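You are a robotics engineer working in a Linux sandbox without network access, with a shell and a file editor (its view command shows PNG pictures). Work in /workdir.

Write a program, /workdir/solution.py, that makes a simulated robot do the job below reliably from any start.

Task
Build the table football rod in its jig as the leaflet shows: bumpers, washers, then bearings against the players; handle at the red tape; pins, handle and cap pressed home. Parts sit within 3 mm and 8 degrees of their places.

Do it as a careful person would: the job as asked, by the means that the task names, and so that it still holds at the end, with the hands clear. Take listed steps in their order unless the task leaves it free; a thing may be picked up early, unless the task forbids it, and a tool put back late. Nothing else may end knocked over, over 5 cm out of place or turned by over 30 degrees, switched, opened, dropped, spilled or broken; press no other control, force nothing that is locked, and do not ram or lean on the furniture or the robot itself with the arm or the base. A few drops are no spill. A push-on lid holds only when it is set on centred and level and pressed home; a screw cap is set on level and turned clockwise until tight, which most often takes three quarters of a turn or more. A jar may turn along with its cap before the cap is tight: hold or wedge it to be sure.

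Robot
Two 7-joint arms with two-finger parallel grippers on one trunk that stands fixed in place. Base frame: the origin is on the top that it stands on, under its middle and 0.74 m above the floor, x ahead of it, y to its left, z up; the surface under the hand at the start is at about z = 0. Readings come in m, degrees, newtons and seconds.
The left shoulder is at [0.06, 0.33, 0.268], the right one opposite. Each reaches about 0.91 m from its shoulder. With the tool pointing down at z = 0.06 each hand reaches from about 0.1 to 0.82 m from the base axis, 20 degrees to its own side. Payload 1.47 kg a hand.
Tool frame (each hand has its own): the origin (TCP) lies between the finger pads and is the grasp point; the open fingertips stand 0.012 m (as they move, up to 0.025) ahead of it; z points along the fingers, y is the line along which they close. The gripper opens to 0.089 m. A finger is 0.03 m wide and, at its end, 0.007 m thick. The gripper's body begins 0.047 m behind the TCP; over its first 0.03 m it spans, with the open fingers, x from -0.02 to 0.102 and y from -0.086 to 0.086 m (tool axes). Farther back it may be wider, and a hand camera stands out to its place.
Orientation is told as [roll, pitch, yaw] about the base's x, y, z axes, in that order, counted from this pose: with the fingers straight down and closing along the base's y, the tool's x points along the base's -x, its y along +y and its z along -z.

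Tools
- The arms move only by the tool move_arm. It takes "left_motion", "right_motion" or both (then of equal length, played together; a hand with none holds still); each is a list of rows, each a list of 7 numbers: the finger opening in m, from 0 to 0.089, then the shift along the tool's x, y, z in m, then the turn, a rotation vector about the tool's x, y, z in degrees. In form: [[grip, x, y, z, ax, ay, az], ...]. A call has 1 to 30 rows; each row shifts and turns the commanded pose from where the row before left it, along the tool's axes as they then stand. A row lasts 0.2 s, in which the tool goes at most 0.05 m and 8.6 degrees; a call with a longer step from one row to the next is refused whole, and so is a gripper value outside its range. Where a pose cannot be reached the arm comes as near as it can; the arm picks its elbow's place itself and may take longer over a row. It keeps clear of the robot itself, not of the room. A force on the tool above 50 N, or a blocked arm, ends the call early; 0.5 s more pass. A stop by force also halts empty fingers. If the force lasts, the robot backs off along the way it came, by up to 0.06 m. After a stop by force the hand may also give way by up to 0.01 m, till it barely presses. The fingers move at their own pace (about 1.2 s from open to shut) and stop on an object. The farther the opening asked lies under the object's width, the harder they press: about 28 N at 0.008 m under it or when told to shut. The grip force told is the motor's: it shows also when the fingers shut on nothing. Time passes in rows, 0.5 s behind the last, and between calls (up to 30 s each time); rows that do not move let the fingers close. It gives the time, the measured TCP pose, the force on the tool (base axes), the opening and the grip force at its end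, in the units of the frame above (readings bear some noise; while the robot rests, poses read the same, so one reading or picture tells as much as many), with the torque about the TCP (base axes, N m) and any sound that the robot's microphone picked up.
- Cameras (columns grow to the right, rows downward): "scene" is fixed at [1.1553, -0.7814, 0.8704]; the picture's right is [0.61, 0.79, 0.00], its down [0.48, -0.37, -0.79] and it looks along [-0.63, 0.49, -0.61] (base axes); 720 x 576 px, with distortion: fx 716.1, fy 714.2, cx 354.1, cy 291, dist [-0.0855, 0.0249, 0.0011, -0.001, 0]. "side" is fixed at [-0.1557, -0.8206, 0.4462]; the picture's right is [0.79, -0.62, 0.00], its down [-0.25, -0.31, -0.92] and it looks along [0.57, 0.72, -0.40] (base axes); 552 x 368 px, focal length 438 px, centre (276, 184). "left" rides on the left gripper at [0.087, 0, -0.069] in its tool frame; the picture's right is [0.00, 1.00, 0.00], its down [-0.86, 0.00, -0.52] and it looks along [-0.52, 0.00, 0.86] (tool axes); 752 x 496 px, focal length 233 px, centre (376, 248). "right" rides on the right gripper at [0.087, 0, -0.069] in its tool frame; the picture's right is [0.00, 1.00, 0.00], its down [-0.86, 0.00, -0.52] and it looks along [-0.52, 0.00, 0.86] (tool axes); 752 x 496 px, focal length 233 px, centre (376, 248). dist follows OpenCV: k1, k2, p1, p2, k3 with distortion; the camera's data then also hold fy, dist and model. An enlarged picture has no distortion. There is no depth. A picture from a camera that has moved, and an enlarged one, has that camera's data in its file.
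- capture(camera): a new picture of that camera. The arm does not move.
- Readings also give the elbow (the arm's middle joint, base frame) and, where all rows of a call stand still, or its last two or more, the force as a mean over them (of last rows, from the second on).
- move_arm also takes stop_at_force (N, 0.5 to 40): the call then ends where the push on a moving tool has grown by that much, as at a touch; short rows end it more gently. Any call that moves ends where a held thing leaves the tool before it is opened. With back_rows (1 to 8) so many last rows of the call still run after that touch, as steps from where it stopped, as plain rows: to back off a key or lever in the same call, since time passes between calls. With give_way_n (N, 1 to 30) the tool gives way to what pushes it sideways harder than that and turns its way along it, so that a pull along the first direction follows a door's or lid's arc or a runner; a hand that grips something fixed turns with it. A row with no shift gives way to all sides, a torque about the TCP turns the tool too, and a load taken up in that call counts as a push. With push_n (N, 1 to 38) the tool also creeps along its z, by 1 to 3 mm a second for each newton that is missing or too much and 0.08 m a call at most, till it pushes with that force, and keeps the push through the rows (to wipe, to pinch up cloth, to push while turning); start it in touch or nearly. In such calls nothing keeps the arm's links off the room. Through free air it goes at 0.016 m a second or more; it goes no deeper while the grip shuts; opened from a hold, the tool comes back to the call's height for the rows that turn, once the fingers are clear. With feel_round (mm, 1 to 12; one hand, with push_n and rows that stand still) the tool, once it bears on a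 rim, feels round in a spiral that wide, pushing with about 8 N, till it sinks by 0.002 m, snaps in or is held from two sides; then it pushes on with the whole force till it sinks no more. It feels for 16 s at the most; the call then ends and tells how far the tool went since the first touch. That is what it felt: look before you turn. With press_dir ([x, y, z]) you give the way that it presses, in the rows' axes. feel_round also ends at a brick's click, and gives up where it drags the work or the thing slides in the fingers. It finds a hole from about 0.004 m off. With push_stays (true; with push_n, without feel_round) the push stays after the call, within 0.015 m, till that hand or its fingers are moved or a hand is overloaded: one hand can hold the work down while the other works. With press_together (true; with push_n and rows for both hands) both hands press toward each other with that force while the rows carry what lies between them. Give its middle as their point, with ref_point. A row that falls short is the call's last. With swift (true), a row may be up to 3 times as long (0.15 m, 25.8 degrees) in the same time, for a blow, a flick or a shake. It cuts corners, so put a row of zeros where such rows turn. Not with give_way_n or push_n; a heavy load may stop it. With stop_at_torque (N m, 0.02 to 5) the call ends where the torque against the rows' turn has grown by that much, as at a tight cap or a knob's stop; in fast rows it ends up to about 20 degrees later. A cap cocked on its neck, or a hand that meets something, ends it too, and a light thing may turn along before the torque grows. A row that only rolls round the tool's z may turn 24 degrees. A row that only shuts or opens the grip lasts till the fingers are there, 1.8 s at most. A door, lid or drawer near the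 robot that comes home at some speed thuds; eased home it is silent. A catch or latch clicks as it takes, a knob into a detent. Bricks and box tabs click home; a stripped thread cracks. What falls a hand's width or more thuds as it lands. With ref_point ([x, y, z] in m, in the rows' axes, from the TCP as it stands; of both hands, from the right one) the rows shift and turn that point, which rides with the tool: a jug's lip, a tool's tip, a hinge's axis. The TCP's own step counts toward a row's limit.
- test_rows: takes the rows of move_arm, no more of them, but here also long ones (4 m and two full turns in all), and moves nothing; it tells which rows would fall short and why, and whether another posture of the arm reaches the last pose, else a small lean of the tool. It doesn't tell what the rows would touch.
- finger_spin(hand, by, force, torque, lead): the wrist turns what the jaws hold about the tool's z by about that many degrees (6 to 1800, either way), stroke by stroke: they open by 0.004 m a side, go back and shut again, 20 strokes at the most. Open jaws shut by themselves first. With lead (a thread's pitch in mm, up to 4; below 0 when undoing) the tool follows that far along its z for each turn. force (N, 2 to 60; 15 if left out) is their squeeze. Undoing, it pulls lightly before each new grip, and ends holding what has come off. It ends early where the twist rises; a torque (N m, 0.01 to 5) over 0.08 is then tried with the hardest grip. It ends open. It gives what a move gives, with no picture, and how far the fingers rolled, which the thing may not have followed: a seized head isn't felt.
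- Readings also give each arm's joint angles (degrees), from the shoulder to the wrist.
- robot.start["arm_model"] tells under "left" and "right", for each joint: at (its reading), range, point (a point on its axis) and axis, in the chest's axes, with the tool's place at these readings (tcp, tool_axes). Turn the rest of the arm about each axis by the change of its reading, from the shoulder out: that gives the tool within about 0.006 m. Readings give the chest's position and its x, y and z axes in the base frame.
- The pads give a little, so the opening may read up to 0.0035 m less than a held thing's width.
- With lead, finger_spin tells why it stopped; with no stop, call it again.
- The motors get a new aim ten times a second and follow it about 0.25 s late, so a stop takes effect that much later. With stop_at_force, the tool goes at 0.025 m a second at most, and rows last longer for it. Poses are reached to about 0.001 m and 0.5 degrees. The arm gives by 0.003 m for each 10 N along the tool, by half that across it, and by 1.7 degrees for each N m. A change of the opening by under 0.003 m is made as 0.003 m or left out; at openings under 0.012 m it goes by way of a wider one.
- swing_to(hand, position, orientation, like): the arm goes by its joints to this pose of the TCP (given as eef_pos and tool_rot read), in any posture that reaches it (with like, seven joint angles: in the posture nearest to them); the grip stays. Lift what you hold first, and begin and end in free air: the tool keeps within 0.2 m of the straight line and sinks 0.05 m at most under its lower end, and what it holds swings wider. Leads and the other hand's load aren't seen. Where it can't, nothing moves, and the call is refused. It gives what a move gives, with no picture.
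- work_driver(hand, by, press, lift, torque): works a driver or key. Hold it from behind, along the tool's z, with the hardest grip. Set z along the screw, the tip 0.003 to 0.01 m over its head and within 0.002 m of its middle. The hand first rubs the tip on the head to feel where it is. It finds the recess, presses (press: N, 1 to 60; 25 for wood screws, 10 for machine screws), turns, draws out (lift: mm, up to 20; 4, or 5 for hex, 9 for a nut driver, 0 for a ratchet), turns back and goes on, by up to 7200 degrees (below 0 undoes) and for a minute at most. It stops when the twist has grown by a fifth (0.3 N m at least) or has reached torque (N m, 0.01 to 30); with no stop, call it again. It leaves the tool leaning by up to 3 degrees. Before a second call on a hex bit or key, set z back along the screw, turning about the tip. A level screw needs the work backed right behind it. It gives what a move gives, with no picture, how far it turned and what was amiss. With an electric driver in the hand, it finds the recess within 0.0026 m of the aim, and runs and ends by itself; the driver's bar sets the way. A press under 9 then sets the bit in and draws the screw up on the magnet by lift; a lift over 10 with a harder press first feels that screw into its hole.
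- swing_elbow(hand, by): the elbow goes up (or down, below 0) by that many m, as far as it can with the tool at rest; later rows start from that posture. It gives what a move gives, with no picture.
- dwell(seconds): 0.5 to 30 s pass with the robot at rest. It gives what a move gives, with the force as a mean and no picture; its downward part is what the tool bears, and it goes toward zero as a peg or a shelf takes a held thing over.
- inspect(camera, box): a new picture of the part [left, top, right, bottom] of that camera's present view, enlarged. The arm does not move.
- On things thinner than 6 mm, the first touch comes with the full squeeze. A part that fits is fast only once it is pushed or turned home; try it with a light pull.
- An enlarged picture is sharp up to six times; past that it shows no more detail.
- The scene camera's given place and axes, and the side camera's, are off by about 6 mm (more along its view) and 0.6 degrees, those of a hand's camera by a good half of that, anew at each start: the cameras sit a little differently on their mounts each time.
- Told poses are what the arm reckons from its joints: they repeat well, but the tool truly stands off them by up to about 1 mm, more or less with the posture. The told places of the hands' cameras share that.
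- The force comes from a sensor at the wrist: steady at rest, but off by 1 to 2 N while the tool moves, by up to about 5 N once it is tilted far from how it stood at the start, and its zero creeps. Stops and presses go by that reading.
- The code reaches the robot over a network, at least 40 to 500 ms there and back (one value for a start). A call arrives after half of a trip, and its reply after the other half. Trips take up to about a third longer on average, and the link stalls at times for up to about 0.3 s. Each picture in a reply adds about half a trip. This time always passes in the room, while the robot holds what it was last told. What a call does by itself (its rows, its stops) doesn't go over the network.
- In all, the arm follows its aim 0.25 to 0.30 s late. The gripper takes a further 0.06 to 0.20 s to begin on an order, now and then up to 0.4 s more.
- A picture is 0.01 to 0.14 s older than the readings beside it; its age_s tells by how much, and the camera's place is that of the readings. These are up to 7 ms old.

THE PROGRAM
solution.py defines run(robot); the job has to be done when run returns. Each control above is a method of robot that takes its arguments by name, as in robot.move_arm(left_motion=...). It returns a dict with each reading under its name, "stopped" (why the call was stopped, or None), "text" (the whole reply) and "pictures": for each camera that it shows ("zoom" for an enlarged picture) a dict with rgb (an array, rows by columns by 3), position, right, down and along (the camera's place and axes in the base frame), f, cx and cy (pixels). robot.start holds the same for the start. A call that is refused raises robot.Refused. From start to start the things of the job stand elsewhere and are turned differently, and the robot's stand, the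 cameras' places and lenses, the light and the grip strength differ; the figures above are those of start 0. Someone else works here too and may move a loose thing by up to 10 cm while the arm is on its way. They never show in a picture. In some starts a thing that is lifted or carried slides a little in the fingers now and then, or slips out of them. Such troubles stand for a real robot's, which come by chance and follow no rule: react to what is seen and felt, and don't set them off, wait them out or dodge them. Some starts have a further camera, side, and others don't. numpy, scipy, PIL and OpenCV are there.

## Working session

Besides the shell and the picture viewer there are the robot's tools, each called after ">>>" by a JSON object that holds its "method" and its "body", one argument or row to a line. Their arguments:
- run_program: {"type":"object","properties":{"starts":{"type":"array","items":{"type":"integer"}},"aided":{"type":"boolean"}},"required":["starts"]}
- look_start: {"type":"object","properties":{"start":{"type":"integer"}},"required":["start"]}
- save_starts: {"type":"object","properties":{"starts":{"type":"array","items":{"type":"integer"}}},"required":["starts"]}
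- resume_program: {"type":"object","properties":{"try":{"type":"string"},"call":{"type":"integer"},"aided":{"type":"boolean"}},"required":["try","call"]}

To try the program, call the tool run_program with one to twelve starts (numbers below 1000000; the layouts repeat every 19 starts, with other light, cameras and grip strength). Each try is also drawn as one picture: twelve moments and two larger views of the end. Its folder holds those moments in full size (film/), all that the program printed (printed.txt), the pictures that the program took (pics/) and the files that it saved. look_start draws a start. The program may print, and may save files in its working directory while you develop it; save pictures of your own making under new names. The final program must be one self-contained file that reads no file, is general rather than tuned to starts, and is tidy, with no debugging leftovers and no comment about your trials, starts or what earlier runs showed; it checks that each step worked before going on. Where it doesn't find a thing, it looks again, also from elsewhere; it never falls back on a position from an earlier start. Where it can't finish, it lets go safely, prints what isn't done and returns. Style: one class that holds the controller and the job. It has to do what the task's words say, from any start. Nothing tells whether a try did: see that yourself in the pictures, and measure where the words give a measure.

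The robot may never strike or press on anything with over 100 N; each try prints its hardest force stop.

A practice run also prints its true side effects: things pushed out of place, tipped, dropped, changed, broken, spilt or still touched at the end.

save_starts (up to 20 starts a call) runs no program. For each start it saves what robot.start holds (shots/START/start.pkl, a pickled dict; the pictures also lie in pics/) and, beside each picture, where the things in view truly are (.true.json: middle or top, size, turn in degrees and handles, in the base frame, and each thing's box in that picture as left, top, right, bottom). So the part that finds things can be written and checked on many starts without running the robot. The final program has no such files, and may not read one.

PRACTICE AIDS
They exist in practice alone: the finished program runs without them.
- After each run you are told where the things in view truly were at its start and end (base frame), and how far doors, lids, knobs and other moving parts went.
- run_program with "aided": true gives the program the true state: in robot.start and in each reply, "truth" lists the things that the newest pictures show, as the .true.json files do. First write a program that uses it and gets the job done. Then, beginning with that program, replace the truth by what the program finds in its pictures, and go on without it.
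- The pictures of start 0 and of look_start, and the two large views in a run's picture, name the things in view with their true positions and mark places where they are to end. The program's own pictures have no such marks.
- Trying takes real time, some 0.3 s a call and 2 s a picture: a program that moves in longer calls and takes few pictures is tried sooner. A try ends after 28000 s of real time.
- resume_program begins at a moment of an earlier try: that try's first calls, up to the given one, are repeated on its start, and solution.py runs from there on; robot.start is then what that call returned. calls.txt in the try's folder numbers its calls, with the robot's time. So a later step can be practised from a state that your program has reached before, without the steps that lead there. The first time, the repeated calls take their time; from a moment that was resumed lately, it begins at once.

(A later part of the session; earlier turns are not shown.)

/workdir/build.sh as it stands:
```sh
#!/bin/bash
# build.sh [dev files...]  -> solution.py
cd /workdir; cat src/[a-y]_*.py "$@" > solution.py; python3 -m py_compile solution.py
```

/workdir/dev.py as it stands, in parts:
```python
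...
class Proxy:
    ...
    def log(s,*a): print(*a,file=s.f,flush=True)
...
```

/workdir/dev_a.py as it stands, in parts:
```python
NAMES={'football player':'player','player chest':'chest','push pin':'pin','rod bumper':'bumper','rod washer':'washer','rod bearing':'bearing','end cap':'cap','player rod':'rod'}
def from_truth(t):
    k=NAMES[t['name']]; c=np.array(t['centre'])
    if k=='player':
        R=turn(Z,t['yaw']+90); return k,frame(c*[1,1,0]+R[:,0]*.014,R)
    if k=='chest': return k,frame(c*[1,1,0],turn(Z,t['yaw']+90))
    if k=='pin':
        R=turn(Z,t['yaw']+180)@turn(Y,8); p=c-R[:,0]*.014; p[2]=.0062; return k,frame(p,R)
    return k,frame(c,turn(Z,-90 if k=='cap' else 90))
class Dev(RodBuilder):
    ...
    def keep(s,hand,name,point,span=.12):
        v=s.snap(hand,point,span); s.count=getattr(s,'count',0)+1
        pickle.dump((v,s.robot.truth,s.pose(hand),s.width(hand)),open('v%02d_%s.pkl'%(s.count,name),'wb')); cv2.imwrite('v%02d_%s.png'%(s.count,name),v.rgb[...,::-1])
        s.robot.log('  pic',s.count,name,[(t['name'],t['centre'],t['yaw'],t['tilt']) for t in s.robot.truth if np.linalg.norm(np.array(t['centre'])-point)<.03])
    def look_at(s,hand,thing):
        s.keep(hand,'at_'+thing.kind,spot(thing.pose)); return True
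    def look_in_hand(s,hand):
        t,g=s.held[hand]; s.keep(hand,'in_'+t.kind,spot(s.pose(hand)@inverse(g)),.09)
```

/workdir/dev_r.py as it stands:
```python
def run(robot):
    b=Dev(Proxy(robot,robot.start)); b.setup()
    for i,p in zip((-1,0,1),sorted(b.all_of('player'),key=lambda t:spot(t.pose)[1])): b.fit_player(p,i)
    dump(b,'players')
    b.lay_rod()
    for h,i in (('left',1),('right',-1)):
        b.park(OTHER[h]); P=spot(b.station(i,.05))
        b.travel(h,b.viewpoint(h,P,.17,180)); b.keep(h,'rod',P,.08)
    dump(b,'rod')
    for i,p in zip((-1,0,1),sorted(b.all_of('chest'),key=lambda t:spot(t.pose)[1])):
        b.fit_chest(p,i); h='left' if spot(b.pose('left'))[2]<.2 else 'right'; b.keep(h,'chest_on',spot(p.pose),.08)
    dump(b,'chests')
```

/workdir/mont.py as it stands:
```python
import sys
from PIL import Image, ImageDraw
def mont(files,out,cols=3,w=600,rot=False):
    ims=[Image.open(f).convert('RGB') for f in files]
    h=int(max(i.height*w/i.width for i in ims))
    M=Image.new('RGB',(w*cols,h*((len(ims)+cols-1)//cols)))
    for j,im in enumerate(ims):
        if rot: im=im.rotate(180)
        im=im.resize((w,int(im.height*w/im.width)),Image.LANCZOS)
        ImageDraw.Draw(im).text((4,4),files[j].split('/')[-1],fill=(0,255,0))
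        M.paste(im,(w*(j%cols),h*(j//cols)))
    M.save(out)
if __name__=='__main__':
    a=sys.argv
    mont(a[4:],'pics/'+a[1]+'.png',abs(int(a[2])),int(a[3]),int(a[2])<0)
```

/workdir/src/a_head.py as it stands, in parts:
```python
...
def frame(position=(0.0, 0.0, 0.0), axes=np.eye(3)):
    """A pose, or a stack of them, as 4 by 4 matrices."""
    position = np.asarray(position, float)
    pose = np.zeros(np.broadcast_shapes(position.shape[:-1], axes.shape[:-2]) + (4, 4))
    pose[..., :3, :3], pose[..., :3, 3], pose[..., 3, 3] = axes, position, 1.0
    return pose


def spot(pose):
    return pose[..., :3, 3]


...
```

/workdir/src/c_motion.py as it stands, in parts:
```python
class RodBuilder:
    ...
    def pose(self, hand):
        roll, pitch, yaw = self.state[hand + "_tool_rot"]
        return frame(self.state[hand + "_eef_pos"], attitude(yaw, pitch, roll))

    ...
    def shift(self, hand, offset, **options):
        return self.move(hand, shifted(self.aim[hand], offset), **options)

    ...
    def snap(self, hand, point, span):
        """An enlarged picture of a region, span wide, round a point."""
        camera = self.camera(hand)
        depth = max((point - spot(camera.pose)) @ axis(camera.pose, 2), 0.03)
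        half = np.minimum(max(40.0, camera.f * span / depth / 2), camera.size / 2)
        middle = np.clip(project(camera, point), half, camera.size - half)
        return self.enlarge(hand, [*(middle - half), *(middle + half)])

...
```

>>> {"method": "run_program", "body": {
  "starts": [0],
  "aided": true
}}

```text
start 0: the program crashed; ended at 167 s after 138 calls; force stops 0; side effects: none; picture: runs/014_start0/film.png
truly, at the start (base frame, m): football player middle [0.297, 0.191, 0.013], turned -80.0 degrees; player chest middle [0.409, -0.06, 0.007], turned 160.0 degrees; football player middle [0.39, 0.269, 0.013], turned -92.0 degrees; player chest middle [0.125, 0.084, 0.007], turned 155.0 degrees; football player middle [0.366, 0.362, 0.013], turned -84.0 degrees; player chest middle [0.454, -0.184, 0.007], turned 79.0 degrees; player rod middle [0.188, -0.07, 0.022], turned 90.0 degrees; rod bumper middle [0.405, -0.27, 0.019], turned 90.0 degrees; rod bumper middle [0.473, -0.27, 0.019], turned 90.0 degrees; rod washer middle [0.405, -0.318, 0.021], turned 90.0 degrees; rod washer middle [0.473, -0.318, 0.021], turned 90.0 degrees; rod bearing middle [0.405, -0.366, 0.025], turned -126.0 degrees; rod bearing middle [0.473, -0.366, 0.025], turned -126.0 degrees; end cap middle [0.473, -0.439, 0.017], turned -90.0 degrees; push pin middle [0.572, -0.318, 0.004], turned 173.0 degrees; push pin middle [0.611, -0.364, 0.004], turned 61.0 degrees
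truly, at the end (base frame, m): football player middle [0.362, 0.189, 0.013], turned -92.0 degrees; player chest middle [0.409, -0.06, 0.007], turned 160.0 degrees; football player middle [0.39, 0.269, 0.013], turned -92.0 degrees; player chest middle [0.125, 0.084, 0.007], turned 155.0 degrees; football player middle [0.366, 0.362, 0.013], turned -84.0 degrees; player chest middle [0.454, -0.184, 0.007], turned 79.0 degrees; player rod middle [0.188, -0.07, 0.022], turned 90.0 degrees; rod bumper middle [0.405, -0.27, 0.019], turned 90.0 degrees; rod bumper middle [0.473, -0.27, 0.019], turned 90.0 degrees; rod washer middle [0.405, -0.318, 0.021], turned 90.0 degrees; rod washer middle [0.473, -0.318, 0.021], turned 90.0 degrees; rod bearing middle [0.405, -0.366, 0.025], turned -126.0 degrees; rod bearing middle [0.473, -0.366, 0.025], turned -126.0 degrees; end cap middle [0.473, -0.439, 0.017], turned -90.0 degrees; push pin middle [0.572, -0.318, 0.004], turned 173.0 degrees; push pin middle [0.611, -0.364, 0.004], turned 61.0 degrees
player left True 0.93
player left True 0.93
player left True 0.93
player left True 0.93
player left True 0.93
player left True 0.92
player left True 0.92
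player left True 0.92
Traceback (most recent call last):
  File "solution.py", line 722, in run
    for i,p in zip((-1,0,1),sorted(b.all_of('player'),key=lambda t:spot(t.pose)[1])): b.fit_player(p,i)
                                                                                      ~~~~~~~~~~~~^^^^^
  File "solution.py", line 599, in fit_player
    hand, goal = self.fetch(player, [self.station(index, 0.030)])
                 ~~~~~~~~~~^^^^^^^^^^^^^^^^^^^^^^^^^^^^^^^^^^^^^^
  File "solution.py", line 590, in fetch
    raise RuntimeError(f"could not take the {thing.kind}")
RuntimeError: could not take the player
```

```bash
cd /workdir && d=$(ls -d runs/* | tail -1); grep -E 'CHECK|pic|lay_rod' $d/log.txt | grep -v settle | cut -c1-250; python3 mont.py m0 4 480 $d/v0[7-9]*.png $d/v1*.png
```

```text
1 2s swing<travel<park<pick<fetch  R p[384.2, -434.4, 289.2] r[2.4, 0.7, -79.3] F[0.2, 0.2, -0.1] w88.8/0 q[23, -35, -33, 133, -17, 76, -102]  
2 4s swing<travel<park<pick<fetch  R p[294.5, -538.9, 288.7] r[1.1, 2.2, -159.2] F[0.3, 0.0, -0.4] w88.8/0 q[-21, -36, -17, 138, -9, 75, -53]  
3 6s swing<travel<park<pick<fetch  R p[179.9, -599.8, 270.1] r[-0.3, -0.1, 119.8] F[0.0, 0.5, -0.2] w88.8/0 q[-67, -36, 0, 142, 0, 74, -6]  
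4 7s play<set_grip<pick<fetch<fit_player  L p[383.7, 79.5, 304.2] r[0.0, 0.0, 0.0] F[-0.2, 0.0, 0.0] w64.1/0   
5 9s swing<travel<pick<fetch<fit_player  L p[310.5, 193.6, 77.1] r[0.1, 0.3, 10.0] F[0.0, 0.1, -0.4] w64.1/0 q[29, -20, -1, 165, 0, 35, -141]  
6 inspect left enlarge<snap<keep<look_at<pick
  pic 1 at_player []
9 13s play<move<shift<pick<fetch {'stop_at_force': 6.0} L p[311.2, 193.6, 26.7] r[0.1, 0.3, 10.0] F[-0.1, 0.1, 0.1] w64.1/0   
17 21s play<set_grip<pick<fetch<fit_player  L p[310.7, 193.6, 26.8] r[-0.1, 0.1, 10.0] F[0.2, 0.0, -0.2] w31.9/0   
18 22s play<move<shift<pick<fetch  L p[310.4, 193.6, 38.5] r[-0.1, 0.1, 10.0] F[-0.1, 0.1, -0.3] w31.9/0   
19 23s play<move<shift<pick<fetch  L p[310.1, 193.9, 77.0] r[-0.1, 0.1, 10.0] F[0.1, 0.0, -0.1] w31.9/0   
20 26s play<move<pick<fetch<fit_player {'stop_at_force': 4.0} L p[310.7, 193.8, 27.5] r[-0.1, 0.1, 10.0] F[-0.1, 0.0, -0.3] w31.9/0   
21 28s play<set_grip<release<pick<fetch  L p[310.7, 193.8, 27.6] r[-0.1, 0.1, 10.0] F[-0.2, -0.1, -0.2] w64.1/0   
22 28s play<move<shift<release<pick  L p[310.6, 193.7, 43.3] r[-0.1, 0.0, 10.0] F[0.0, -0.1, -0.2] w64.1/0   
23 29s play<move<shift<release<pick  L p[309.8, 194.1, 77.3] r[-0.1, 0.0, 10.0] F[0.3, -0.3, -0.3] w64.1/0   
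24 30s play<set_grip<pick<fetch<fit_player  L p[310.4, 193.5, 78.0] r[-0.1, 0.1, 10.0] F[0.1, -0.4, -0.3] w64.1/0   
25 31s swing<travel<pick<fetch<fit_player  L p[310.4, 193.5, 78.0] r[-0.1, 0.1, 10.0] F[0.1, -0.3, -0.2] w64.1/0 q[30, -20, -2, 165, -1, 35, -141]  
26 inspect left enlarge<snap<keep<look_at<pick
  pic 2 at_player []
33 39s play<move<shift<pick<fetch {'stop_at_force': 6.0} L p[310.9, 193.3, 27.8] r[-0.1, 0.1, 10.0] F[0.3, 0.0, -0.3] w64.1/0   
35 42s play<set_grip<pick<fetch<fit_player  L p[311.0, 193.3, 27.8] r[-0.1, 0.1, 10.0] F[0.3, 0.1, -0.2] w31.9/0   
36 43s play<move<shift<pick<fetch  L p[310.8, 193.5, 38.9] r[-0.1, 0.1, 10.0] F[-0.4, 0.3, 0.0] w31.9/0   
37 44s play<move<shift<pick<fetch  L p[310.3, 193.7, 77.6] r[-0.1, 0.1, 10.0] F[-0.5, 0.1, -0.3] w31.9/0   
38 47s play<move<pick<fetch<fit_player {'stop_at_force': 4.0} L p[311.0, 193.5, 28.7] r[-0.1, 0.1, 10.0] F[-0.1, 0.0, 0.3] w31.9/0   
39 49s play<set_grip<release<pick<fetch  L p[311.0, 193.6, 28.7] r[-0.1, 0.1, 10.0] F[0.1, 0.2, 0.1] w64.1/0   
40 50s play<move<shift<release<pick  L p[310.5, 193.8, 43.8] r[-0.1, 0.1, 10.0] F[0.0, 0.0, -0.5] w64.1/0   
41 50s play<move<shift<release<pick  L p[310.3, 194.0, 78.9] r[-0.2, 0.0, 10.0] F[-0.1, -0.1, -0.1] w64.1/0   
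42 52s play<set_grip<pick<fetch<fit_player  L p[310.4, 194.0, 78.7] r[-0.1, 0.1, 10.0] F[-0.2, -0.4, -0.6] w64.1/0   
43 53s swing<travel<pick<fetch<fit_player  L p[310.4, 194.0, 78.7] r[-0.1, 0.1, 10.0] F[-0.2, -0.2, -0.4] w64.1/0 q[30, -20, -2, 165, -1, 35, -141]  
44 inspect left enlarge<snap<keep<look_at<pick
  pic 3 at_player []
46 56s play<move<shift<pick<fetch {'stop_at_force': 6.0} L p[310.7, 193.7, 28.3] r[-0.1, 0.1, 10.0] F[-0.2, 0.0, -0.1] w64.1/0   
48 59s play<set_grip<pick<fetch<fit_player  L p[310.8, 193.7, 28.4] r[-0.1, 0.1, 10.0] F[0.0, 0.2, -0.1] w31.9/0   
49 60s play<move<shift<pick<fetch  L p[310.7, 193.7, 40.7] r[-0.1, 0.1, 10.0] F[-0.1, -0.2, -0.1] w31.9/0   
50 61s play<move<shift<pick<fetch  L p[310.1, 194.1, 78.7] r[-0.1, 0.1, 10.0] F[-0.5, 0.3, -0.2] w31.9/0   
51 64s play<move<pick<fetch<fit_player {'stop_at_force': 4.0} L p[310.8, 194.0, 29.9] r[-0.1, 0.1, 10.0] F[0.0, -0.1, 0.1] w31.9/0   
52 66s play<set_grip<release<pick<fetch  L p[310.7, 194.1, 29.9] r[-0.1, 0.1, 10.0] F[0.2, 0.1, 0.0] w64.1/0   
53 66s play<move<shift<release<pick  L p[310.9, 194.1, 44.5] r[-0.1, 0.1, 10.0] F[-0.1, -0.2, -0.2] w64.1/0   
54 67s play<move<shift<release<pick  L p[310.8, 194.1, 79.3] r[-0.2, 0.0, 10.0] F[-0.3, 0.0, 0.2] w64.1/0   
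55 69s play<set_grip<pick<fetch<fit_player  L p[310.9, 194.1, 79.1] r[-0.1, 0.1, 10.0] F[-0.5, -0.2, -0.1] w64.1/0   
56 70s swing<travel<pick<fetch<fit_player  L p[310.9, 193.8, 80.4] r[-0.1, 0.1, 10.0] F[0.0, -0.1, 0.0] w64.1/0 q[31, -20, -3, 165, -1, 36, -141]  
57 inspect left enlarge<snap<keep<look_at<pick
  pic 4 at_player []
62 76s play<move<shift<pick<fetch {'stop_at_force': 6.0} L p[311.1, 193.9, 29.8] r[-0.1, 0.1, 10.0] F[-0.1, 0.1, -0.1] w64.1/0   
64 78s play<set_grip<pick<fetch<fit_player  L p[311.1, 193.9, 29.9] r[-0.1, 0.1, 10.0] F[-0.2, 0.0, -0.2] w31.9/0   
65 79s play<move<shift<pick<fetch  L p[311.1, 194.2, 41.9] r[-0.1, 0.0, 10.0] F[-0.3, -0.1, -0.3] w31.9/0   
66 80s play<move<shift<pick<fetch  L p[310.5, 194.2, 79.6] r[-0.1, 0.1, 10.0] F[-0.4, 0.0, -0.4] w31.9/0   
67 83s play<move<pick<fetch<fit_player {'stop_at_force': 4.0} L p[310.6, 194.3, 31.3] r[-0.1, 0.1, 10.0] F[-0.2, -0.3, 0.3] w31.9/0   
68 85s play<set_grip<release<pick<fetch  L p[310.6, 194.1, 31.1] r[-0.1, 0.1, 10.0] F[-0.2, 0.2, 0.1] w64.1/0   
69 86s play<move<shift<release<pick  L p[310.3, 194.3, 46.3] r[-0.1, 0.1, 10.0] F[-0.3, 0.1, -0.4] w64.1/0   
70 87s play<move<shift<release<pick  L p[310.9, 193.9, 81.6] r[-0.1, 0.1, 10.0] F[-0.1, 0.2, 0.3] w64.1/0   
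71 88s play<set_grip<pick<fetch<fit_player  L p[310.7, 193.9, 81.3] r[-0.1, 0.1, 10.0] F[-0.3, -0.2, -0.1] w64.1/0   
72 89s swing<travel<pick<fetch<fit_player  L p[309.6, 194.6, 81.2] r[-0.1, 0.1, 10.0] F[0.0, -0.1, -0.1] w64.1/0 q[31, -21, -3, 165, -2, 36, -140]  
73 inspect left enlarge<snap<keep<look_at<pick
  pic 5 at_player []
75 92s play<move<shift<pick<fetch {'stop_at_force': 6.0} L p[310.2, 194.8, 31.3] r[0.0, 0.2, 10.0] F[-0.3, -0.1, 0.2] w64.1/0   
77 95s play<set_grip<pick<fetch<fit_player  L p[310.3, 194.7, 31.5] r[-0.1, 0.1, 10.0] F[-0.3, 0.0, 0.0] w31.9/0   
78 96s play<move<shift<pick<fetch  L p[310.5, 194.3, 43.5] r[-0.1, 0.1, 10.0] F[-0.6, 0.2, 0.0] w31.9/0   
79 97s play<move<shift<pick<fetch  L p[310.0, 194.5, 81.8] r[-0.1, 0.1, 10.0] F[-0.2, -0.2, -0.1] w31.9/0   
80 100s play<move<pick<fetch<fit_player {'stop_at_force': 4.0} L p[310.2, 194.6, 32.4] r[0.0, 0.2, 10.0] F[-0.4, 0.1, 0.1] w31.9/0   
81 102s play<set_grip<release<pick<fetch  L p[310.2, 194.7, 32.4] r[0.0, 0.2, 10.0] F[-0.3, 0.0, 0.3] w64.1/0   
82 102s play<move<shift<release<pick  L p[309.9, 194.8, 47.6] r[-0.1, 0.1, 10.0] F[-0.4, 0.1, 0.1] w64.1/0   
83 104s play<move<shift<release<pick  L p[309.9, 194.5, 82.9] r[-0.1, 0.1, 10.0] F[-0.4, 0.0, -0.3] w64.1/0   
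84 105s play<set_grip<pick<fetch<fit_player  L p[309.9, 194.5, 82.7] r[0.0, 0.2, 10.0] F[-0.3, -0.2, -0.3] w64.1/0   
85 106s swing<travel<pick<fetch<fit_player  L p[309.8, 194.6, 82.7] r[-0.1, 0.2, 10.0] F[-0.1, -0.1, -0.3] w64.1/0 q[30, -21, -2, 165, -1, 36, -141]  
86 inspect left enlarge<snap<keep<look_at<pick
  pic 6 at_player []
88 109s play<move<shift<pick<fetch {'stop_at_force': 6.0} L p[309.9, 195.1, 32.4] r[0.0, 0.2, 10.0] F[-0.1, 0.0, 0.0] w64.1/0   
94 115s play<set_grip<pick<fetch<fit_player  L p[310.2, 194.7, 31.8] r[0.0, 0.2, 10.0] F[0.0, -0.1, 0.1] w31.9/0   
95 116s play<move<shift<pick<fetch  L p[310.6, 194.2, 44.2] r[-0.1, 0.1, 10.0] F[-0.5, 0.4, -0.4] w31.9/0   
96 117s play<move<shift<pick<fetch  L p[310.2, 194.3, 82.3] r[-0.1, 0.1, 10.0] F[-0.3, 0.4, 0.0] w31.9/0   
97 120s play<move<pick<fetch<fit_player {'stop_at_force': 4.0} L p[310.6, 194.3, 34.1] r[0.0, 0.2, 10.0] F[-0.1, -0.1, 0.3] w31.9/0   
98 122s play<set_grip<release<pick<fetch  L p[310.6, 194.3, 34.0] r[-0.1, 0.1, 10.0] F[0.0, 0.2, 0.2] w64.1/0   
99 123s play<move<shift<release<pick  L p[310.3, 194.5, 49.2] r[-0.1, 0.1, 10.0] F[-0.5, 0.3, 0.0] w64.1/0   
100 124s play<move<shift<release<pick  L p[309.9, 194.5, 84.1] r[-0.1, 0.1, 10.0] F[-0.1, 0.1, -0.1] w64.1/0   
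101 124s play<set_grip<pick<fetch<fit_player  L p[310.2, 194.3, 84.1] r[-0.1, 0.1, 10.0] F[-0.2, 0.1, -0.1] w64.1/0   
102 125s swing<travel<pick<fetch<fit_player  L p[310.2, 194.3, 84.1] r[-0.1, 0.1, 10.0] F[-0.3, 0.2, -0.1] w64.1/0 q[30, -21, -2, 165, -1, 37, -141]  
103 inspect left enlarge<snap<keep<look_at<pick
  pic 7 at_player []
105 129s play<move<shift<pick<fetch {'stop_at_force': 6.0} L p[310.9, 194.4, 34.3] r[-0.1, 0.2, 10.0] F[-0.2, 0.5, -0.1] w64.1/0   
113 136s play<set_grip<pick<fetch<fit_player  L p[310.4, 193.4, 35.3] r[-0.1, 0.1, 10.0] F[-0.1, 0.4, 0.0] w31.9/0   
114 138s play<move<shift<pick<fetch  L p[310.7, 194.4, 46.6] r[-0.1, 0.1, 10.0] F[-0.3, 0.2, -0.1] w31.9/0   
115 139s play<move<shift<pick<fetch  L p[310.5, 194.6, 85.2] r[-0.1, 0.1, 10.0] F[-0.2, 0.3, -0.1] w31.9/0   
116 142s play<move<pick<fetch<fit_player {'stop_at_force': 4.0} L p[310.5, 194.0, 35.7] r[-0.1, 0.2, 10.0] F[0.0, -0.3, 0.7] w31.9/0   
117 143s play<set_grip<release<pick<fetch  L p[310.6, 194.0, 35.8] r[-0.1, 0.1, 10.0] F[-0.1, -0.1, 0.5] w64.1/0   
118 144s play<move<shift<release<pick  L p[310.4, 194.0, 50.6] r[-0.1, 0.1, 10.0] F[-0.5, 0.2, -0.2] w64.1/0   
119 145s play<move<shift<release<pick  L p[310.7, 193.9, 86.2] r[-0.2, 0.0, 10.0] F[0.0, 0.1, 0.3] w64.1/0   
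120 146s play<set_grip<pick<fetch<fit_player  L p[310.6, 194.0, 85.9] r[-0.1, 0.1, 10.0] F[-0.3, 0.1, -0.2] w64.1/0   
121 147s swing<travel<pick<fetch<fit_player  L p[310.9, 195.0, 84.9] r[-0.1, 0.2, 10.0] F[-0.4, 0.1, -0.4] w64.1/0 q[31, -21, -3, 165, -2, 37, -141]  
122 inspect left enlarge<snap<keep<look_at<pick
  pic 8 at_player []
130 156s play<move<shift<pick<fetch {'stop_at_force': 6.0} L p[310.5, 194.5, 35.0] r[-0.1, 0.2, 10.0] F[0.0, 0.3, 0.4] w64.1/0   
132 158s play<set_grip<pick<fetch<fit_player  L p[310.6, 194.5, 35.1] r[-0.1, 0.1, 10.0] F[0.0, 0.4, 0.3] w31.9/0   
133 159s play<move<shift<pick<fetch  L p[310.6, 194.5, 47.2] r[-0.1, 0.1, 10.0] F[-0.4, 0.2, -0.1] w31.9/0   
134 161s play<move<shift<pick<fetch  L p[310.3, 194.0, 84.8] r[-0.1, 0.1, 10.0] F[-0.3, 0.3, 0.0] w31.9/0   
135 163s play<move<pick<fetch<fit_player {'stop_at_force': 4.0} L p[310.3, 194.6, 36.1] r[-0.1, 0.2, 10.0] F[-0.1, 0.3, -0.4] w31.9/0   
136 165s play<set_grip<release<pick<fetch  L p[310.3, 194.6, 36.1] r[-0.1, 0.2, 10.0] F[0.0, 0.3, -0.2] w64.1/0   
137 166s play<move<shift<release<pick  L p[310.6, 194.4, 51.0] r[-0.1, 0.1, 10.0] F[0.1, -0.1, 0.0] w64.1/0   
138 167s play<move<shift<release<pick  L p[310.1, 194.9, 86.1] r[-0.2, 0.1, 10.1] F[0.3, 0.1, 0.1] w64.1/0   Traceback (most recent call last):
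  File "/workdir/mont.py", line 15, in <module>
    mont(a[4:],'pics/'+a[1]+'.png',abs(int(a[2])),int(a[3]),int(a[2])<0)
    ~~~~^^^^^^^^^^^^^^^^^^^^^^^^^^^^^^^^^^^^^^^^^^^^^^^^^^^^^^^^^^^^^^^^
  File "/workdir/mont.py", line 4, in mont
    ims=[Image.open(f).convert('RGB') for f in files]
         ~~~~~~~~~~^^^
    fp = builtins.open(filename, "rb")
FileNotFoundError: [Errno 2] No such file or directory: 'runs/014_start0/v1*.png'
```

View /workdir/pics/m0.png

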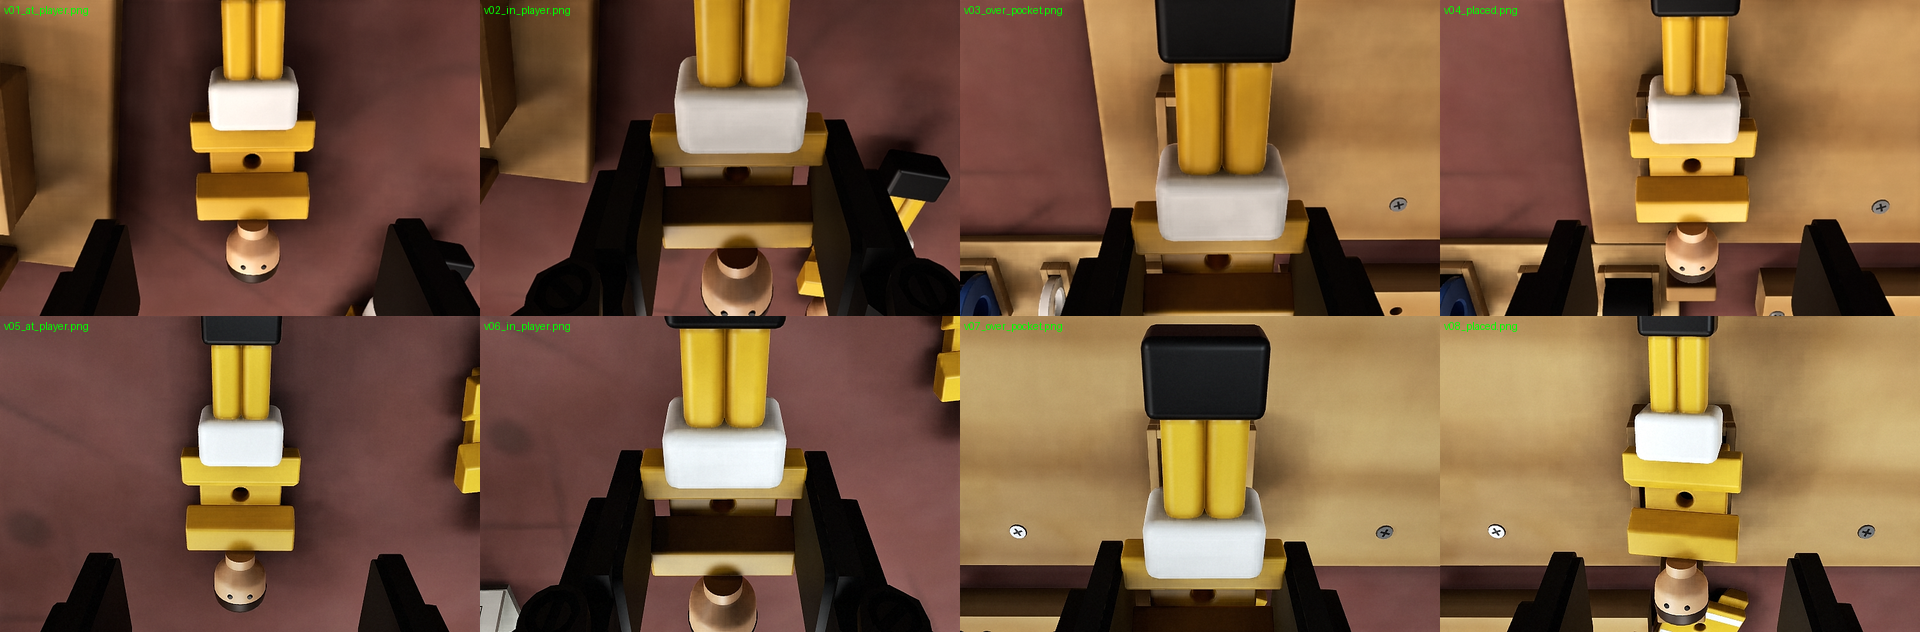

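```bash
cd /workdir && python3 - <<'E'
s=open('/workdir/dev_a.py').read()
s=s.replace("""        s.keep(hand,'at_'+thing.kind,spot(thing.pose)); return True
""","""        s.keep(hand,'at_'+thing.kind,spot(thing.pose))
        for span in (0,1):
            if span: s.shift(hand,Z*.1); s.snap(hand,spot(thing.pose),1)
            c=[from_truth(t)[1] for t in s.robot.truth if NAMES.get(t['name'])==thing.kind]
            c=[p for p in c if not any(o is not thing and o.kind==thing.kind and np.linalg.norm(spot(o.pose)-spot(p))<.01 for o in s.things)]
            if c:
                p=min(c,key=lambda p:np.linalg.norm(spot(p)-spot(thing.pose)))
                if np.linalg.norm(spot(p)-spot(thing.pose))<(.12 if span else .03):
                    if thing.kind!='pin' and thing.kind in('player','chest'): thing.pose=p
                    else: thing.pose=frame(spot(p),thing.pose[:3,:3])
                    return not span
            if thing.kind in('handle','pin'): return True
        return True
""")
open('/workdir/dev_a.py','w').write(s)
E
cat > lg.sh <<'E'
#!/bin/bash
# lg.sh PATTERN [n] [dir]: grep newest run's log
d=${3:-$(ls -d /workdir/runs/* | tail -1)}; grep -E "$1" $d/log.txt | grep -v '<settle' | sed -e 's/play<//; s/move<//; s/shift<//' | cut -c1-${W:-230} | tail -${2:-30}
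E
chmod +x lg.sh; ./build.sh dev.py dev_a.py dev_r.py
```

```text
(no output)
```

>>> {"method": "run_program", "body": {
  "starts": [0],
  "aided": true
}}

```text
start 0: the program ran to its end; ended at 343 s after 233 calls; force stops 0; side effects: none; picture: runs/015_start0/film.png
truly, at the start (base frame, m): football player middle [0.297, 0.191, 0.013], turned -80.0 degrees; player chest middle [0.409, -0.06, 0.007], turned 160.0 degrees; football player middle [0.39, 0.269, 0.013], turned -92.0 degrees; player chest middle [0.125, 0.084, 0.007], turned 155.0 degrees; football player middle [0.366, 0.362, 0.013], turned -84.0 degrees; player chest middle [0.454, -0.184, 0.007], turned 79.0 degrees; player rod middle [0.188, -0.07, 0.022], turned 90.0 degrees; rod bumper middle [0.405, -0.27, 0.019], turned 90.0 degrees; rod bumper middle [0.473, -0.27, 0.019], turned 90.0 degrees; rod washer middle [0.405, -0.318, 0.021], turned 90.0 degrees; rod washer middle [0.473, -0.318, 0.021], turned 90.0 degrees; rod bearing middle [0.405, -0.366, 0.025], turned -126.0 degrees; rod bearing middle [0.473, -0.366, 0.025], turned -126.0 degrees; end cap middle [0.473, -0.439, 0.017], turned -90.0 degrees; push pin middle [0.572, -0.318, 0.004], turned 173.0 degrees; push pin middle [0.611, -0.364, 0.004], turned 61.0 degrees
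truly, at the end (base frame, m): football player middle [0.295, -0.241, 0.043], turned -90.0 degrees; player chest middle [0.31, -0.07, 0.053], turned -90.0 degrees; football player middle [0.295, -0.07, 0.043], turned -90.0 degrees; player chest middle [0.309, 0.099, 0.056], turned -90.0 degrees; football player middle [0.295, 0.1, 0.043], turned -90.0 degrees; player chest middle [0.309, -0.241, 0.053], turned -90.0 degrees; player rod middle [0.309, -0.07, 0.046], turned 0.0 degrees; rod bumper middle [0.405, -0.27, 0.019], turned 90.0 degrees; rod bumper middle [0.473, -0.27, 0.019], turned 90.0 degrees; rod washer middle [0.405, -0.318, 0.021], turned 90.0 degrees; rod washer middle [0.473, -0.318, 0.021], turned 90.0 degrees; rod bearing middle [0.405, -0.366, 0.025], turned -126.0 degrees; rod bearing middle [0.473, -0.366, 0.025], turned -126.0 degrees; end cap middle [0.473, -0.439, 0.017], turned -90.0 degrees; push pin middle [0.572, -0.318, 0.004], turned 173.0 degrees; push pin middle [0.611, -0.364, 0.004], turned 61.0 degrees
player left True 0.93
player right True 0.95
player left True 0.95
chest left True 1.2
chest 0.0020000000000000157
chest left False 0.74
chest left True 1.2
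chest 0.0022000000000000075
chest left True 0.54
chest 0.007599999999999996
```

```bash
cd /workdir && d=$(ls -d runs/* | tail -1); ./lg.sh 'CHECK|pic.*(rod|chest)|both' 32; python3 mont.py m0 4 480 $d/v*{rod,chest}*.png
```

```text
129 198s swing<travel<pick<fetch<fit_chest  L p[181.4, 600.9, 370.3] r[0.1, 0.1, -120.0] F[-0.2, 0.2, 0.4] w54.0/0 q[-65, -34, 0, 124, 0, 90, -6]  
130 200s swing<travel<pick<fetch<fit_chest  L p[440.5, 518.9, 358.7] r[0.2, 0.0, 156.3] F[-0.4, 0.1, 0.1] w54.0/0 q[-27, -10, 1, 106, 0, 84, -50]  
131 202s swing<travel<pick<fetch<fit_chest  L p[595.1, 205.0, 294.9] r[0.3, 0.1, 72.3] F[-0.3, 0.2, -0.3] w54.0/0 q[12, 14, 1, 88, 0, 78, -94]  
132 204s swing<travel<pick<fetch<fit_chest  L p[454.4, -183.4, 184.4] r[0.2, 0.0, -10.8] F[-0.5, 0.2, -0.2] w54.0/0 q[51, 38, 3, 70, -2, 72, -137]  
133 206s swing<travel<pick<fetch<fit_chest  L p[454.7, -183.7, 84.4] r[0.2, 0.1, -10.8] F[-0.1, 0.3, -0.2] w54.0/0 q[50, 44, 4, 78, -3, 59, -137]  
  pic 9 at_chest [('player chest', [0.454, -0.184, 0.007], 79.0, 0)]
140 215s set_grip<pick<fetch<fit_chest  L p[454.4, -183.6, 34.0] r[0.2, 0.1, -10.8] F[-0.2, 0.3, 0.2] w30.0/27   
  pic 10 in_chest [('player chest', [0.454, -0.184, 0.057], 79.0, 0)]
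  pic 11 chest_on [('football player', [0.295, -0.241, 0.043], -90.0, 0), ('player chest', [0.309, -0.241, 0.053], -90.0, 0)]
157 239s set_grip<pick<fetch<fit_chest  L p[309.6, -241.0, 129.7] r[0.2, 0.3, -179.6] F[0.3, 0.2, 0.2] w58.1/0   
158 240s swing<travel<pick<fetch<fit_chest  L p[310.6, -241.2, 170.4] r[0.2, 0.3, -179.6] F[-0.4, 0.0, -0.4] w58.1/0 q[66, 33, 0, 82, 0, 66, 67]  
159 242s swing<travel<pick<fetch<fit_chest  L p[362.2, -158.4, 143.0] r[17.6, 4.4, 122.2] F[-0.3, 0.4, -0.2] w58.1/0 q[50, 23, 2, 103, 21, 53, -19]  
160 245s swing<travel<pick<fetch<fit_chest  L p[413.0, -48.4, 117.1] r[0.0, 29.9, 70.0] F[-0.2, 0.5, -0.3] w58.1/0 q[33, 14, 6, 124, 44, 41, -105]  
161 246s swing<travel<pick<fetch<fit_chest  L p[414.0, -48.1, 76.4] r[0.1, 29.8, 70.1] F[-0.4, 0.7, -0.8] w58.1/0 q[37, 19, 2, 124, 49, 38, -110]  
  pic 12 at_chest [('player chest', [0.409, -0.06, 0.007], 160.0, 0)]
166 252s set_grip<pick<fetch<fit_chest  L p[413.8, -48.3, 28.5] r[0.0, 29.9, 70.1] F[0.3, 0.1, 2.0] w40.1/20   
  pic 13 in_chest [('player chest', [0.409, -0.06, 0.057], 160.0, 0)]
178 268s set_grip<pick<fetch<fit_chest  L p[153.0, -40.1, 78.1] r[-0.2, 29.9, 0.0] F[-0.2, 0.5, -0.3] w55.2/0   
179 271s swing<travel<pick<fetch<fit_chest  L p[151.8, -30.5, 74.5] r[13.7, -4.0, 90.3] F[-0.3, 0.0, -0.2] w55.2/0 q[67, 3, 4, 141, 16, 46, -31]  
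180 274s swing<travel<pick<fetch<fit_chest  L p[139.9, -40.6, 83.9] r[0.0, 0.0, 179.7] F[-0.4, 0.5, -0.2] w55.2/0 q[69, -2, 9, 147, 1, 36, 77]  
  pic 14 at_chest [('player chest', [0.14, -0.041, 0.007], 90.0, 0)]
185 281s set_grip<pick<fetch<fit_chest  L p[139.7, -41.0, 33.4] r[-0.1, -0.1, -179.8] F[-0.6, 0.2, 0.0] w30.0/28   
  pic 15 in_chest [('player chest', [0.14, -0.041, 0.057], 90.0, 0)]
  pic 16 chest_on [('player chest', [0.31, -0.07, 0.053], -90.0, 0), ('football player', [0.295, -0.07, 0.043], -90.0, 0), ('player rod', [0.309, -0.07, 0.046], 0.0, 90)]
203 304s set_grip<pick<fetch<fit_chest  L p[309.8, -70.1, 129.8] r[-0.1, -0.1, 0.1] F[-0.2, 0.0, -0.1] w54.0/0   
204 307s swing<travel<pick<fetch<fit_chest  L p[205.4, -3.0, 120.8] r[-0.7, 0.0, 122.3] F[-0.3, 0.3, -0.2] w54.0/0 q[62, -11, 4, 148, 0, 43, 9]  
205 310s swing<travel<pick<fetch<fit_chest  L p[124.8, 83.9, 83.9] r[0.1, 0.0, -114.9] F[-0.3, 0.1, 0.1] w54.0/0 q[73, -29, 3, 170, 2, 39, 139]  
  pic 17 at_chest [('player chest', [0.125, 0.084, 0.007], 155.0, 0)]
216 322s set_grip<pick<fetch<fit_chest  L p[124.2, 83.5, 33.6] r[0.1, 0.0, -115.0] F[-0.5, 0.3, -0.2] w30.0/28   
  pic 18 in_chest [('player chest', [0.125, 0.085, 0.057], 155.0, 0)]
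  pic 19 chest_on [('player chest', [0.309, 0.099, 0.056], -90.0, 8), ('football player', [0.295, 0.1, 0.043], -90.0, 0)]
CHECKPOINT chests 233
```

View /workdir/pics/m0.png

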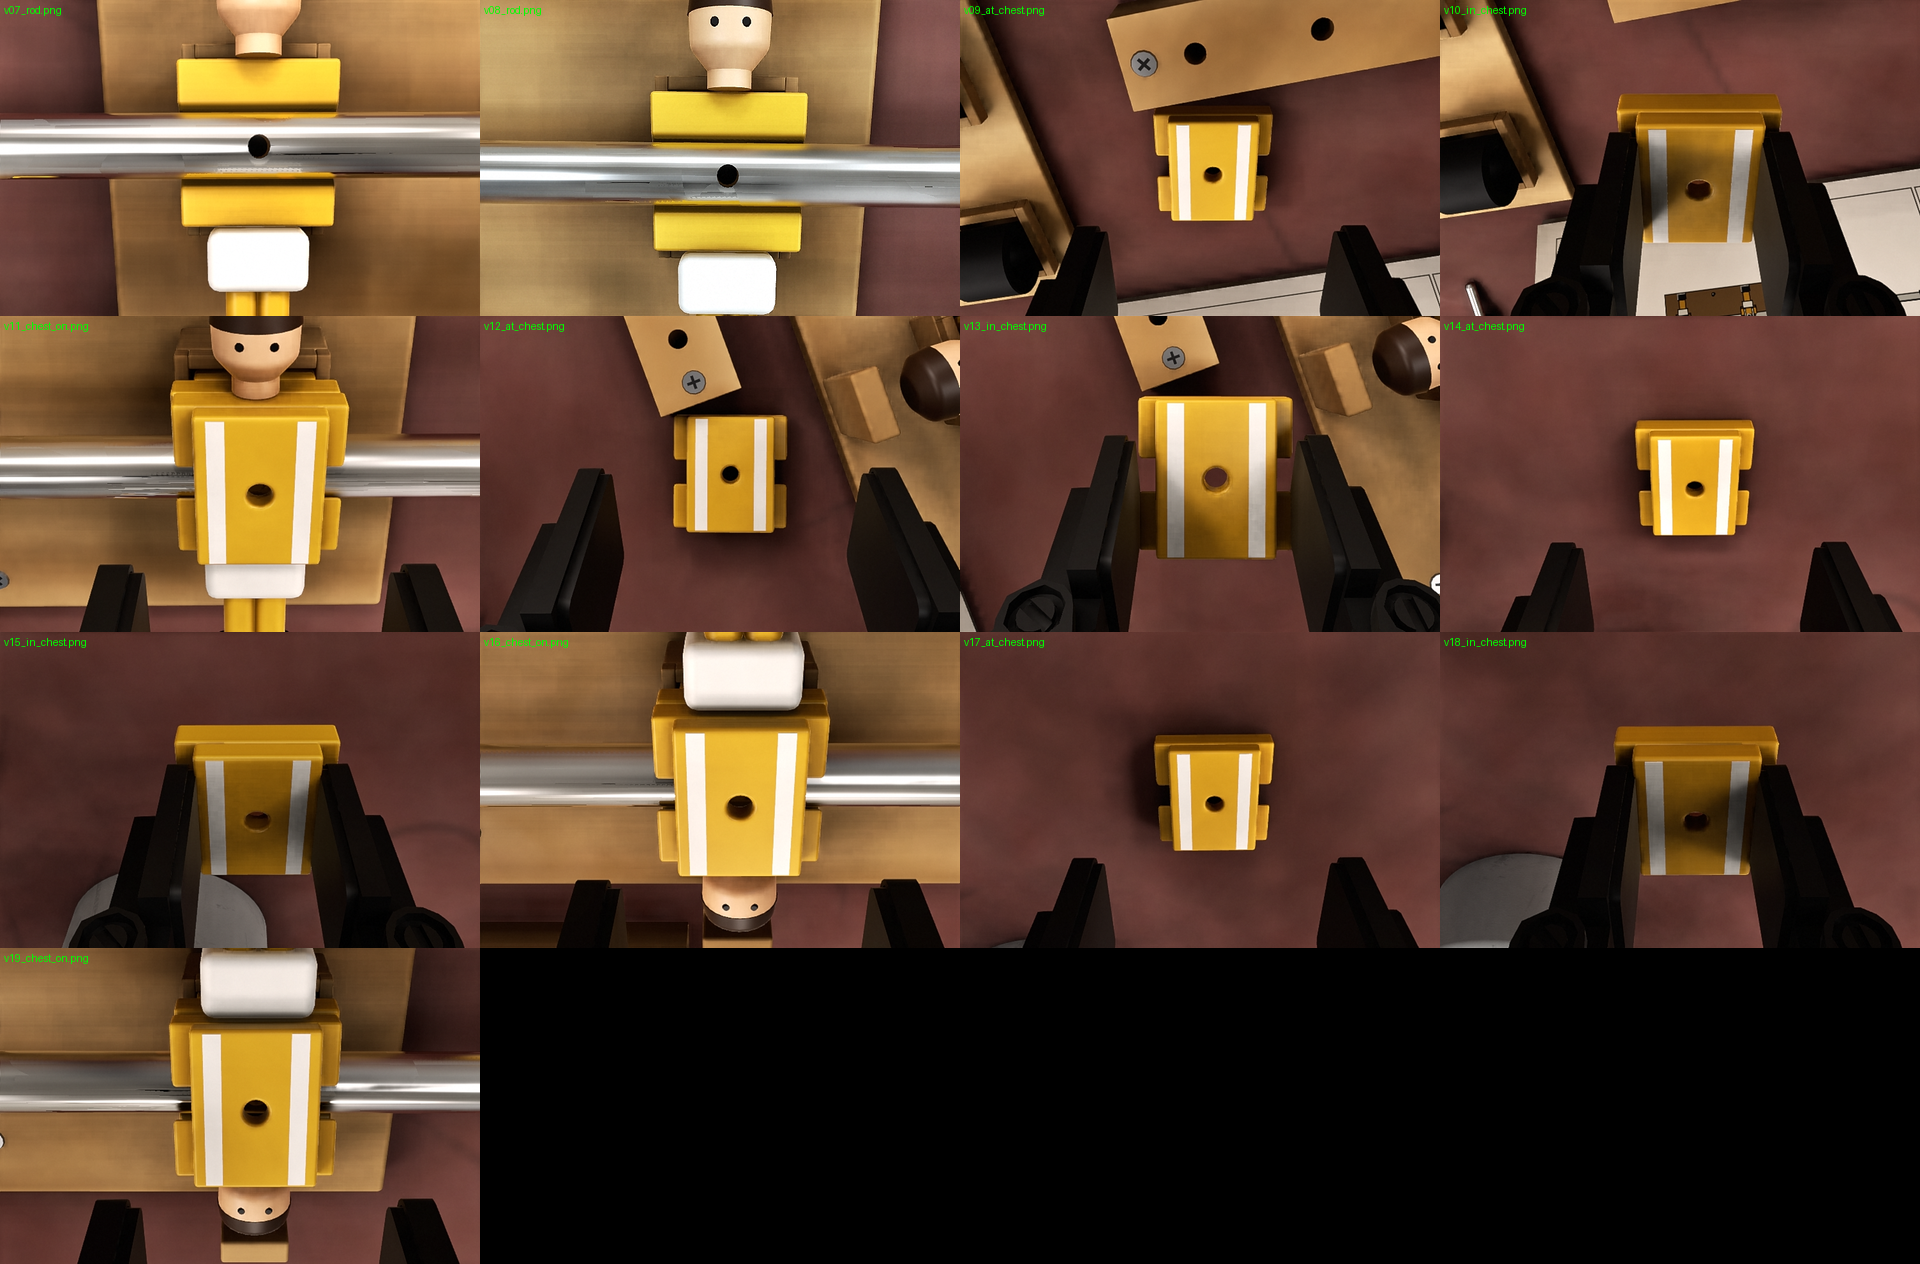

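```bash
cd /workdir && ./lg.sh 'CHECK|_both' 32;  ./lg.sh 'lower<fit_chest' 3
```

```text
CHECKPOINT players 79
83 134s grip_both<lay_rod  L p[180.4, 600.3, 269.8] r[0.0, 0.1, -120.1] F[-0.3, 0.0, -0.1] w29.3/0 R p[179.6, -599.5, 269.4] r[0.0, -0.2, 120.0] F[-0.1, 0.3, 0.3] w28.8/0   
107 163s grip_both<lay_rod  L p[194.1, 170.3, 38.6] r[-20.0, -0.1, -89.9] F[-1.0, 0.2, 0.3] w15.6/24 R p[194.4, -145.2, 38.5] r[20.2, -0.1, 90.0] F[0.3, 0.3, 0.1] w15.6/25   
108 165s shift_both<lay_rod  L p[193.7, 169.7, 96.6] r[-19.9, 0.0, -89.9] F[-0.2, -1.7, -1.5] w15.6/24 R p[194.1, -145.4, 96.1] r[20.0, 0.1, 89.9] F[0.0, 2.1, -3.3] w15.6/25   
109 167s shift_both<lay_rod  L p[315.2, 170.4, 96.9] r[-20.0, 0.0, -89.9] F[-0.4, 1.4, -1.1] w15.6/25 R p[316.1, -145.1, 96.2] r[20.1, 0.0, 90.1] F[-0.3, -0.4, -3.6] w15.6/25   
110 169s shift_both<lay_rod  L p[315.3, 169.9, 68.9] r[-20.0, -0.1, -89.8] F[0.3, 1.2, -1.2] w15.6/24 R p[315.8, -145.7, 68.8] r[20.0, 0.1, 90.1] F[-0.2, -0.7, -3.3] w15.6/26   
111 171s shift_both<lay_rod {'stop_at_force': 3.0} L p[315.6, 170.0, 62.2] r[-20.0, -0.2, -89.9] F[0.1, 1.0, -0.2] w15.6/25 R p[315.9, -145.7, 62.4] r[20.0, 0.1, 89.9] F[0.7, -0.3, -3.4] w15.6/24  STOP stopped in row 9 (left hand)
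112 172s grip_both<lay_rod  L p[315.6, 170.0, 62.2] r[-19.9, -0.2, -89.9] F[0.3, 0.6, -0.1] w29.3/0 R p[314.9, -145.0, 62.6] r[20.0, 0.1, 90.0] F[0.0, 0.4, 0.0] w29.3/0   
113 174s shift_both<lay_rod  L p[315.7, 169.9, 112.1] r[-19.8, -0.2, -89.9] F[-0.3, 0.4, -0.2] w29.3/0 R p[315.6, -144.7, 113.0] r[19.9, 0.1, 89.9] F[0.1, 0.7, -0.3] w29.3/0   
CHECKPOINT rod 124
CHECKPOINT chests 233
152 231s lower<fit_chest {'stop_at_force': 3.0} L p[310.2, -241.3, 80.0] r[0.2, 0.3, 179.9] F[-0.3, 0.4, 0.6] w30.0/28  STOP stopped in row 8 (left hand): the force on the tool changed by as much as was asked; the commanded pose n
198 298s lower<fit_chest {'stop_at_force': 3.0} L p[310.4, -70.0, 79.6] r[-0.1, -0.1, 0.0] F[-0.2, 0.0, 0.1] w30.0/28  STOP stopped in row 7 (left hand): the force on the tool changed by as much as was asked; the commanded pose no
229 340s lower<fit_chest {'stop_at_force': 3.0} L p[310.9, 99.8, 85.2] r[0.1, 0.0, 0.2] F[-1.1, 0.5, 0.1] w30.0/28  STOP stopped in row 4 (left hand): the force on the tool changed by as much as was asked; the commanded pose now l
```

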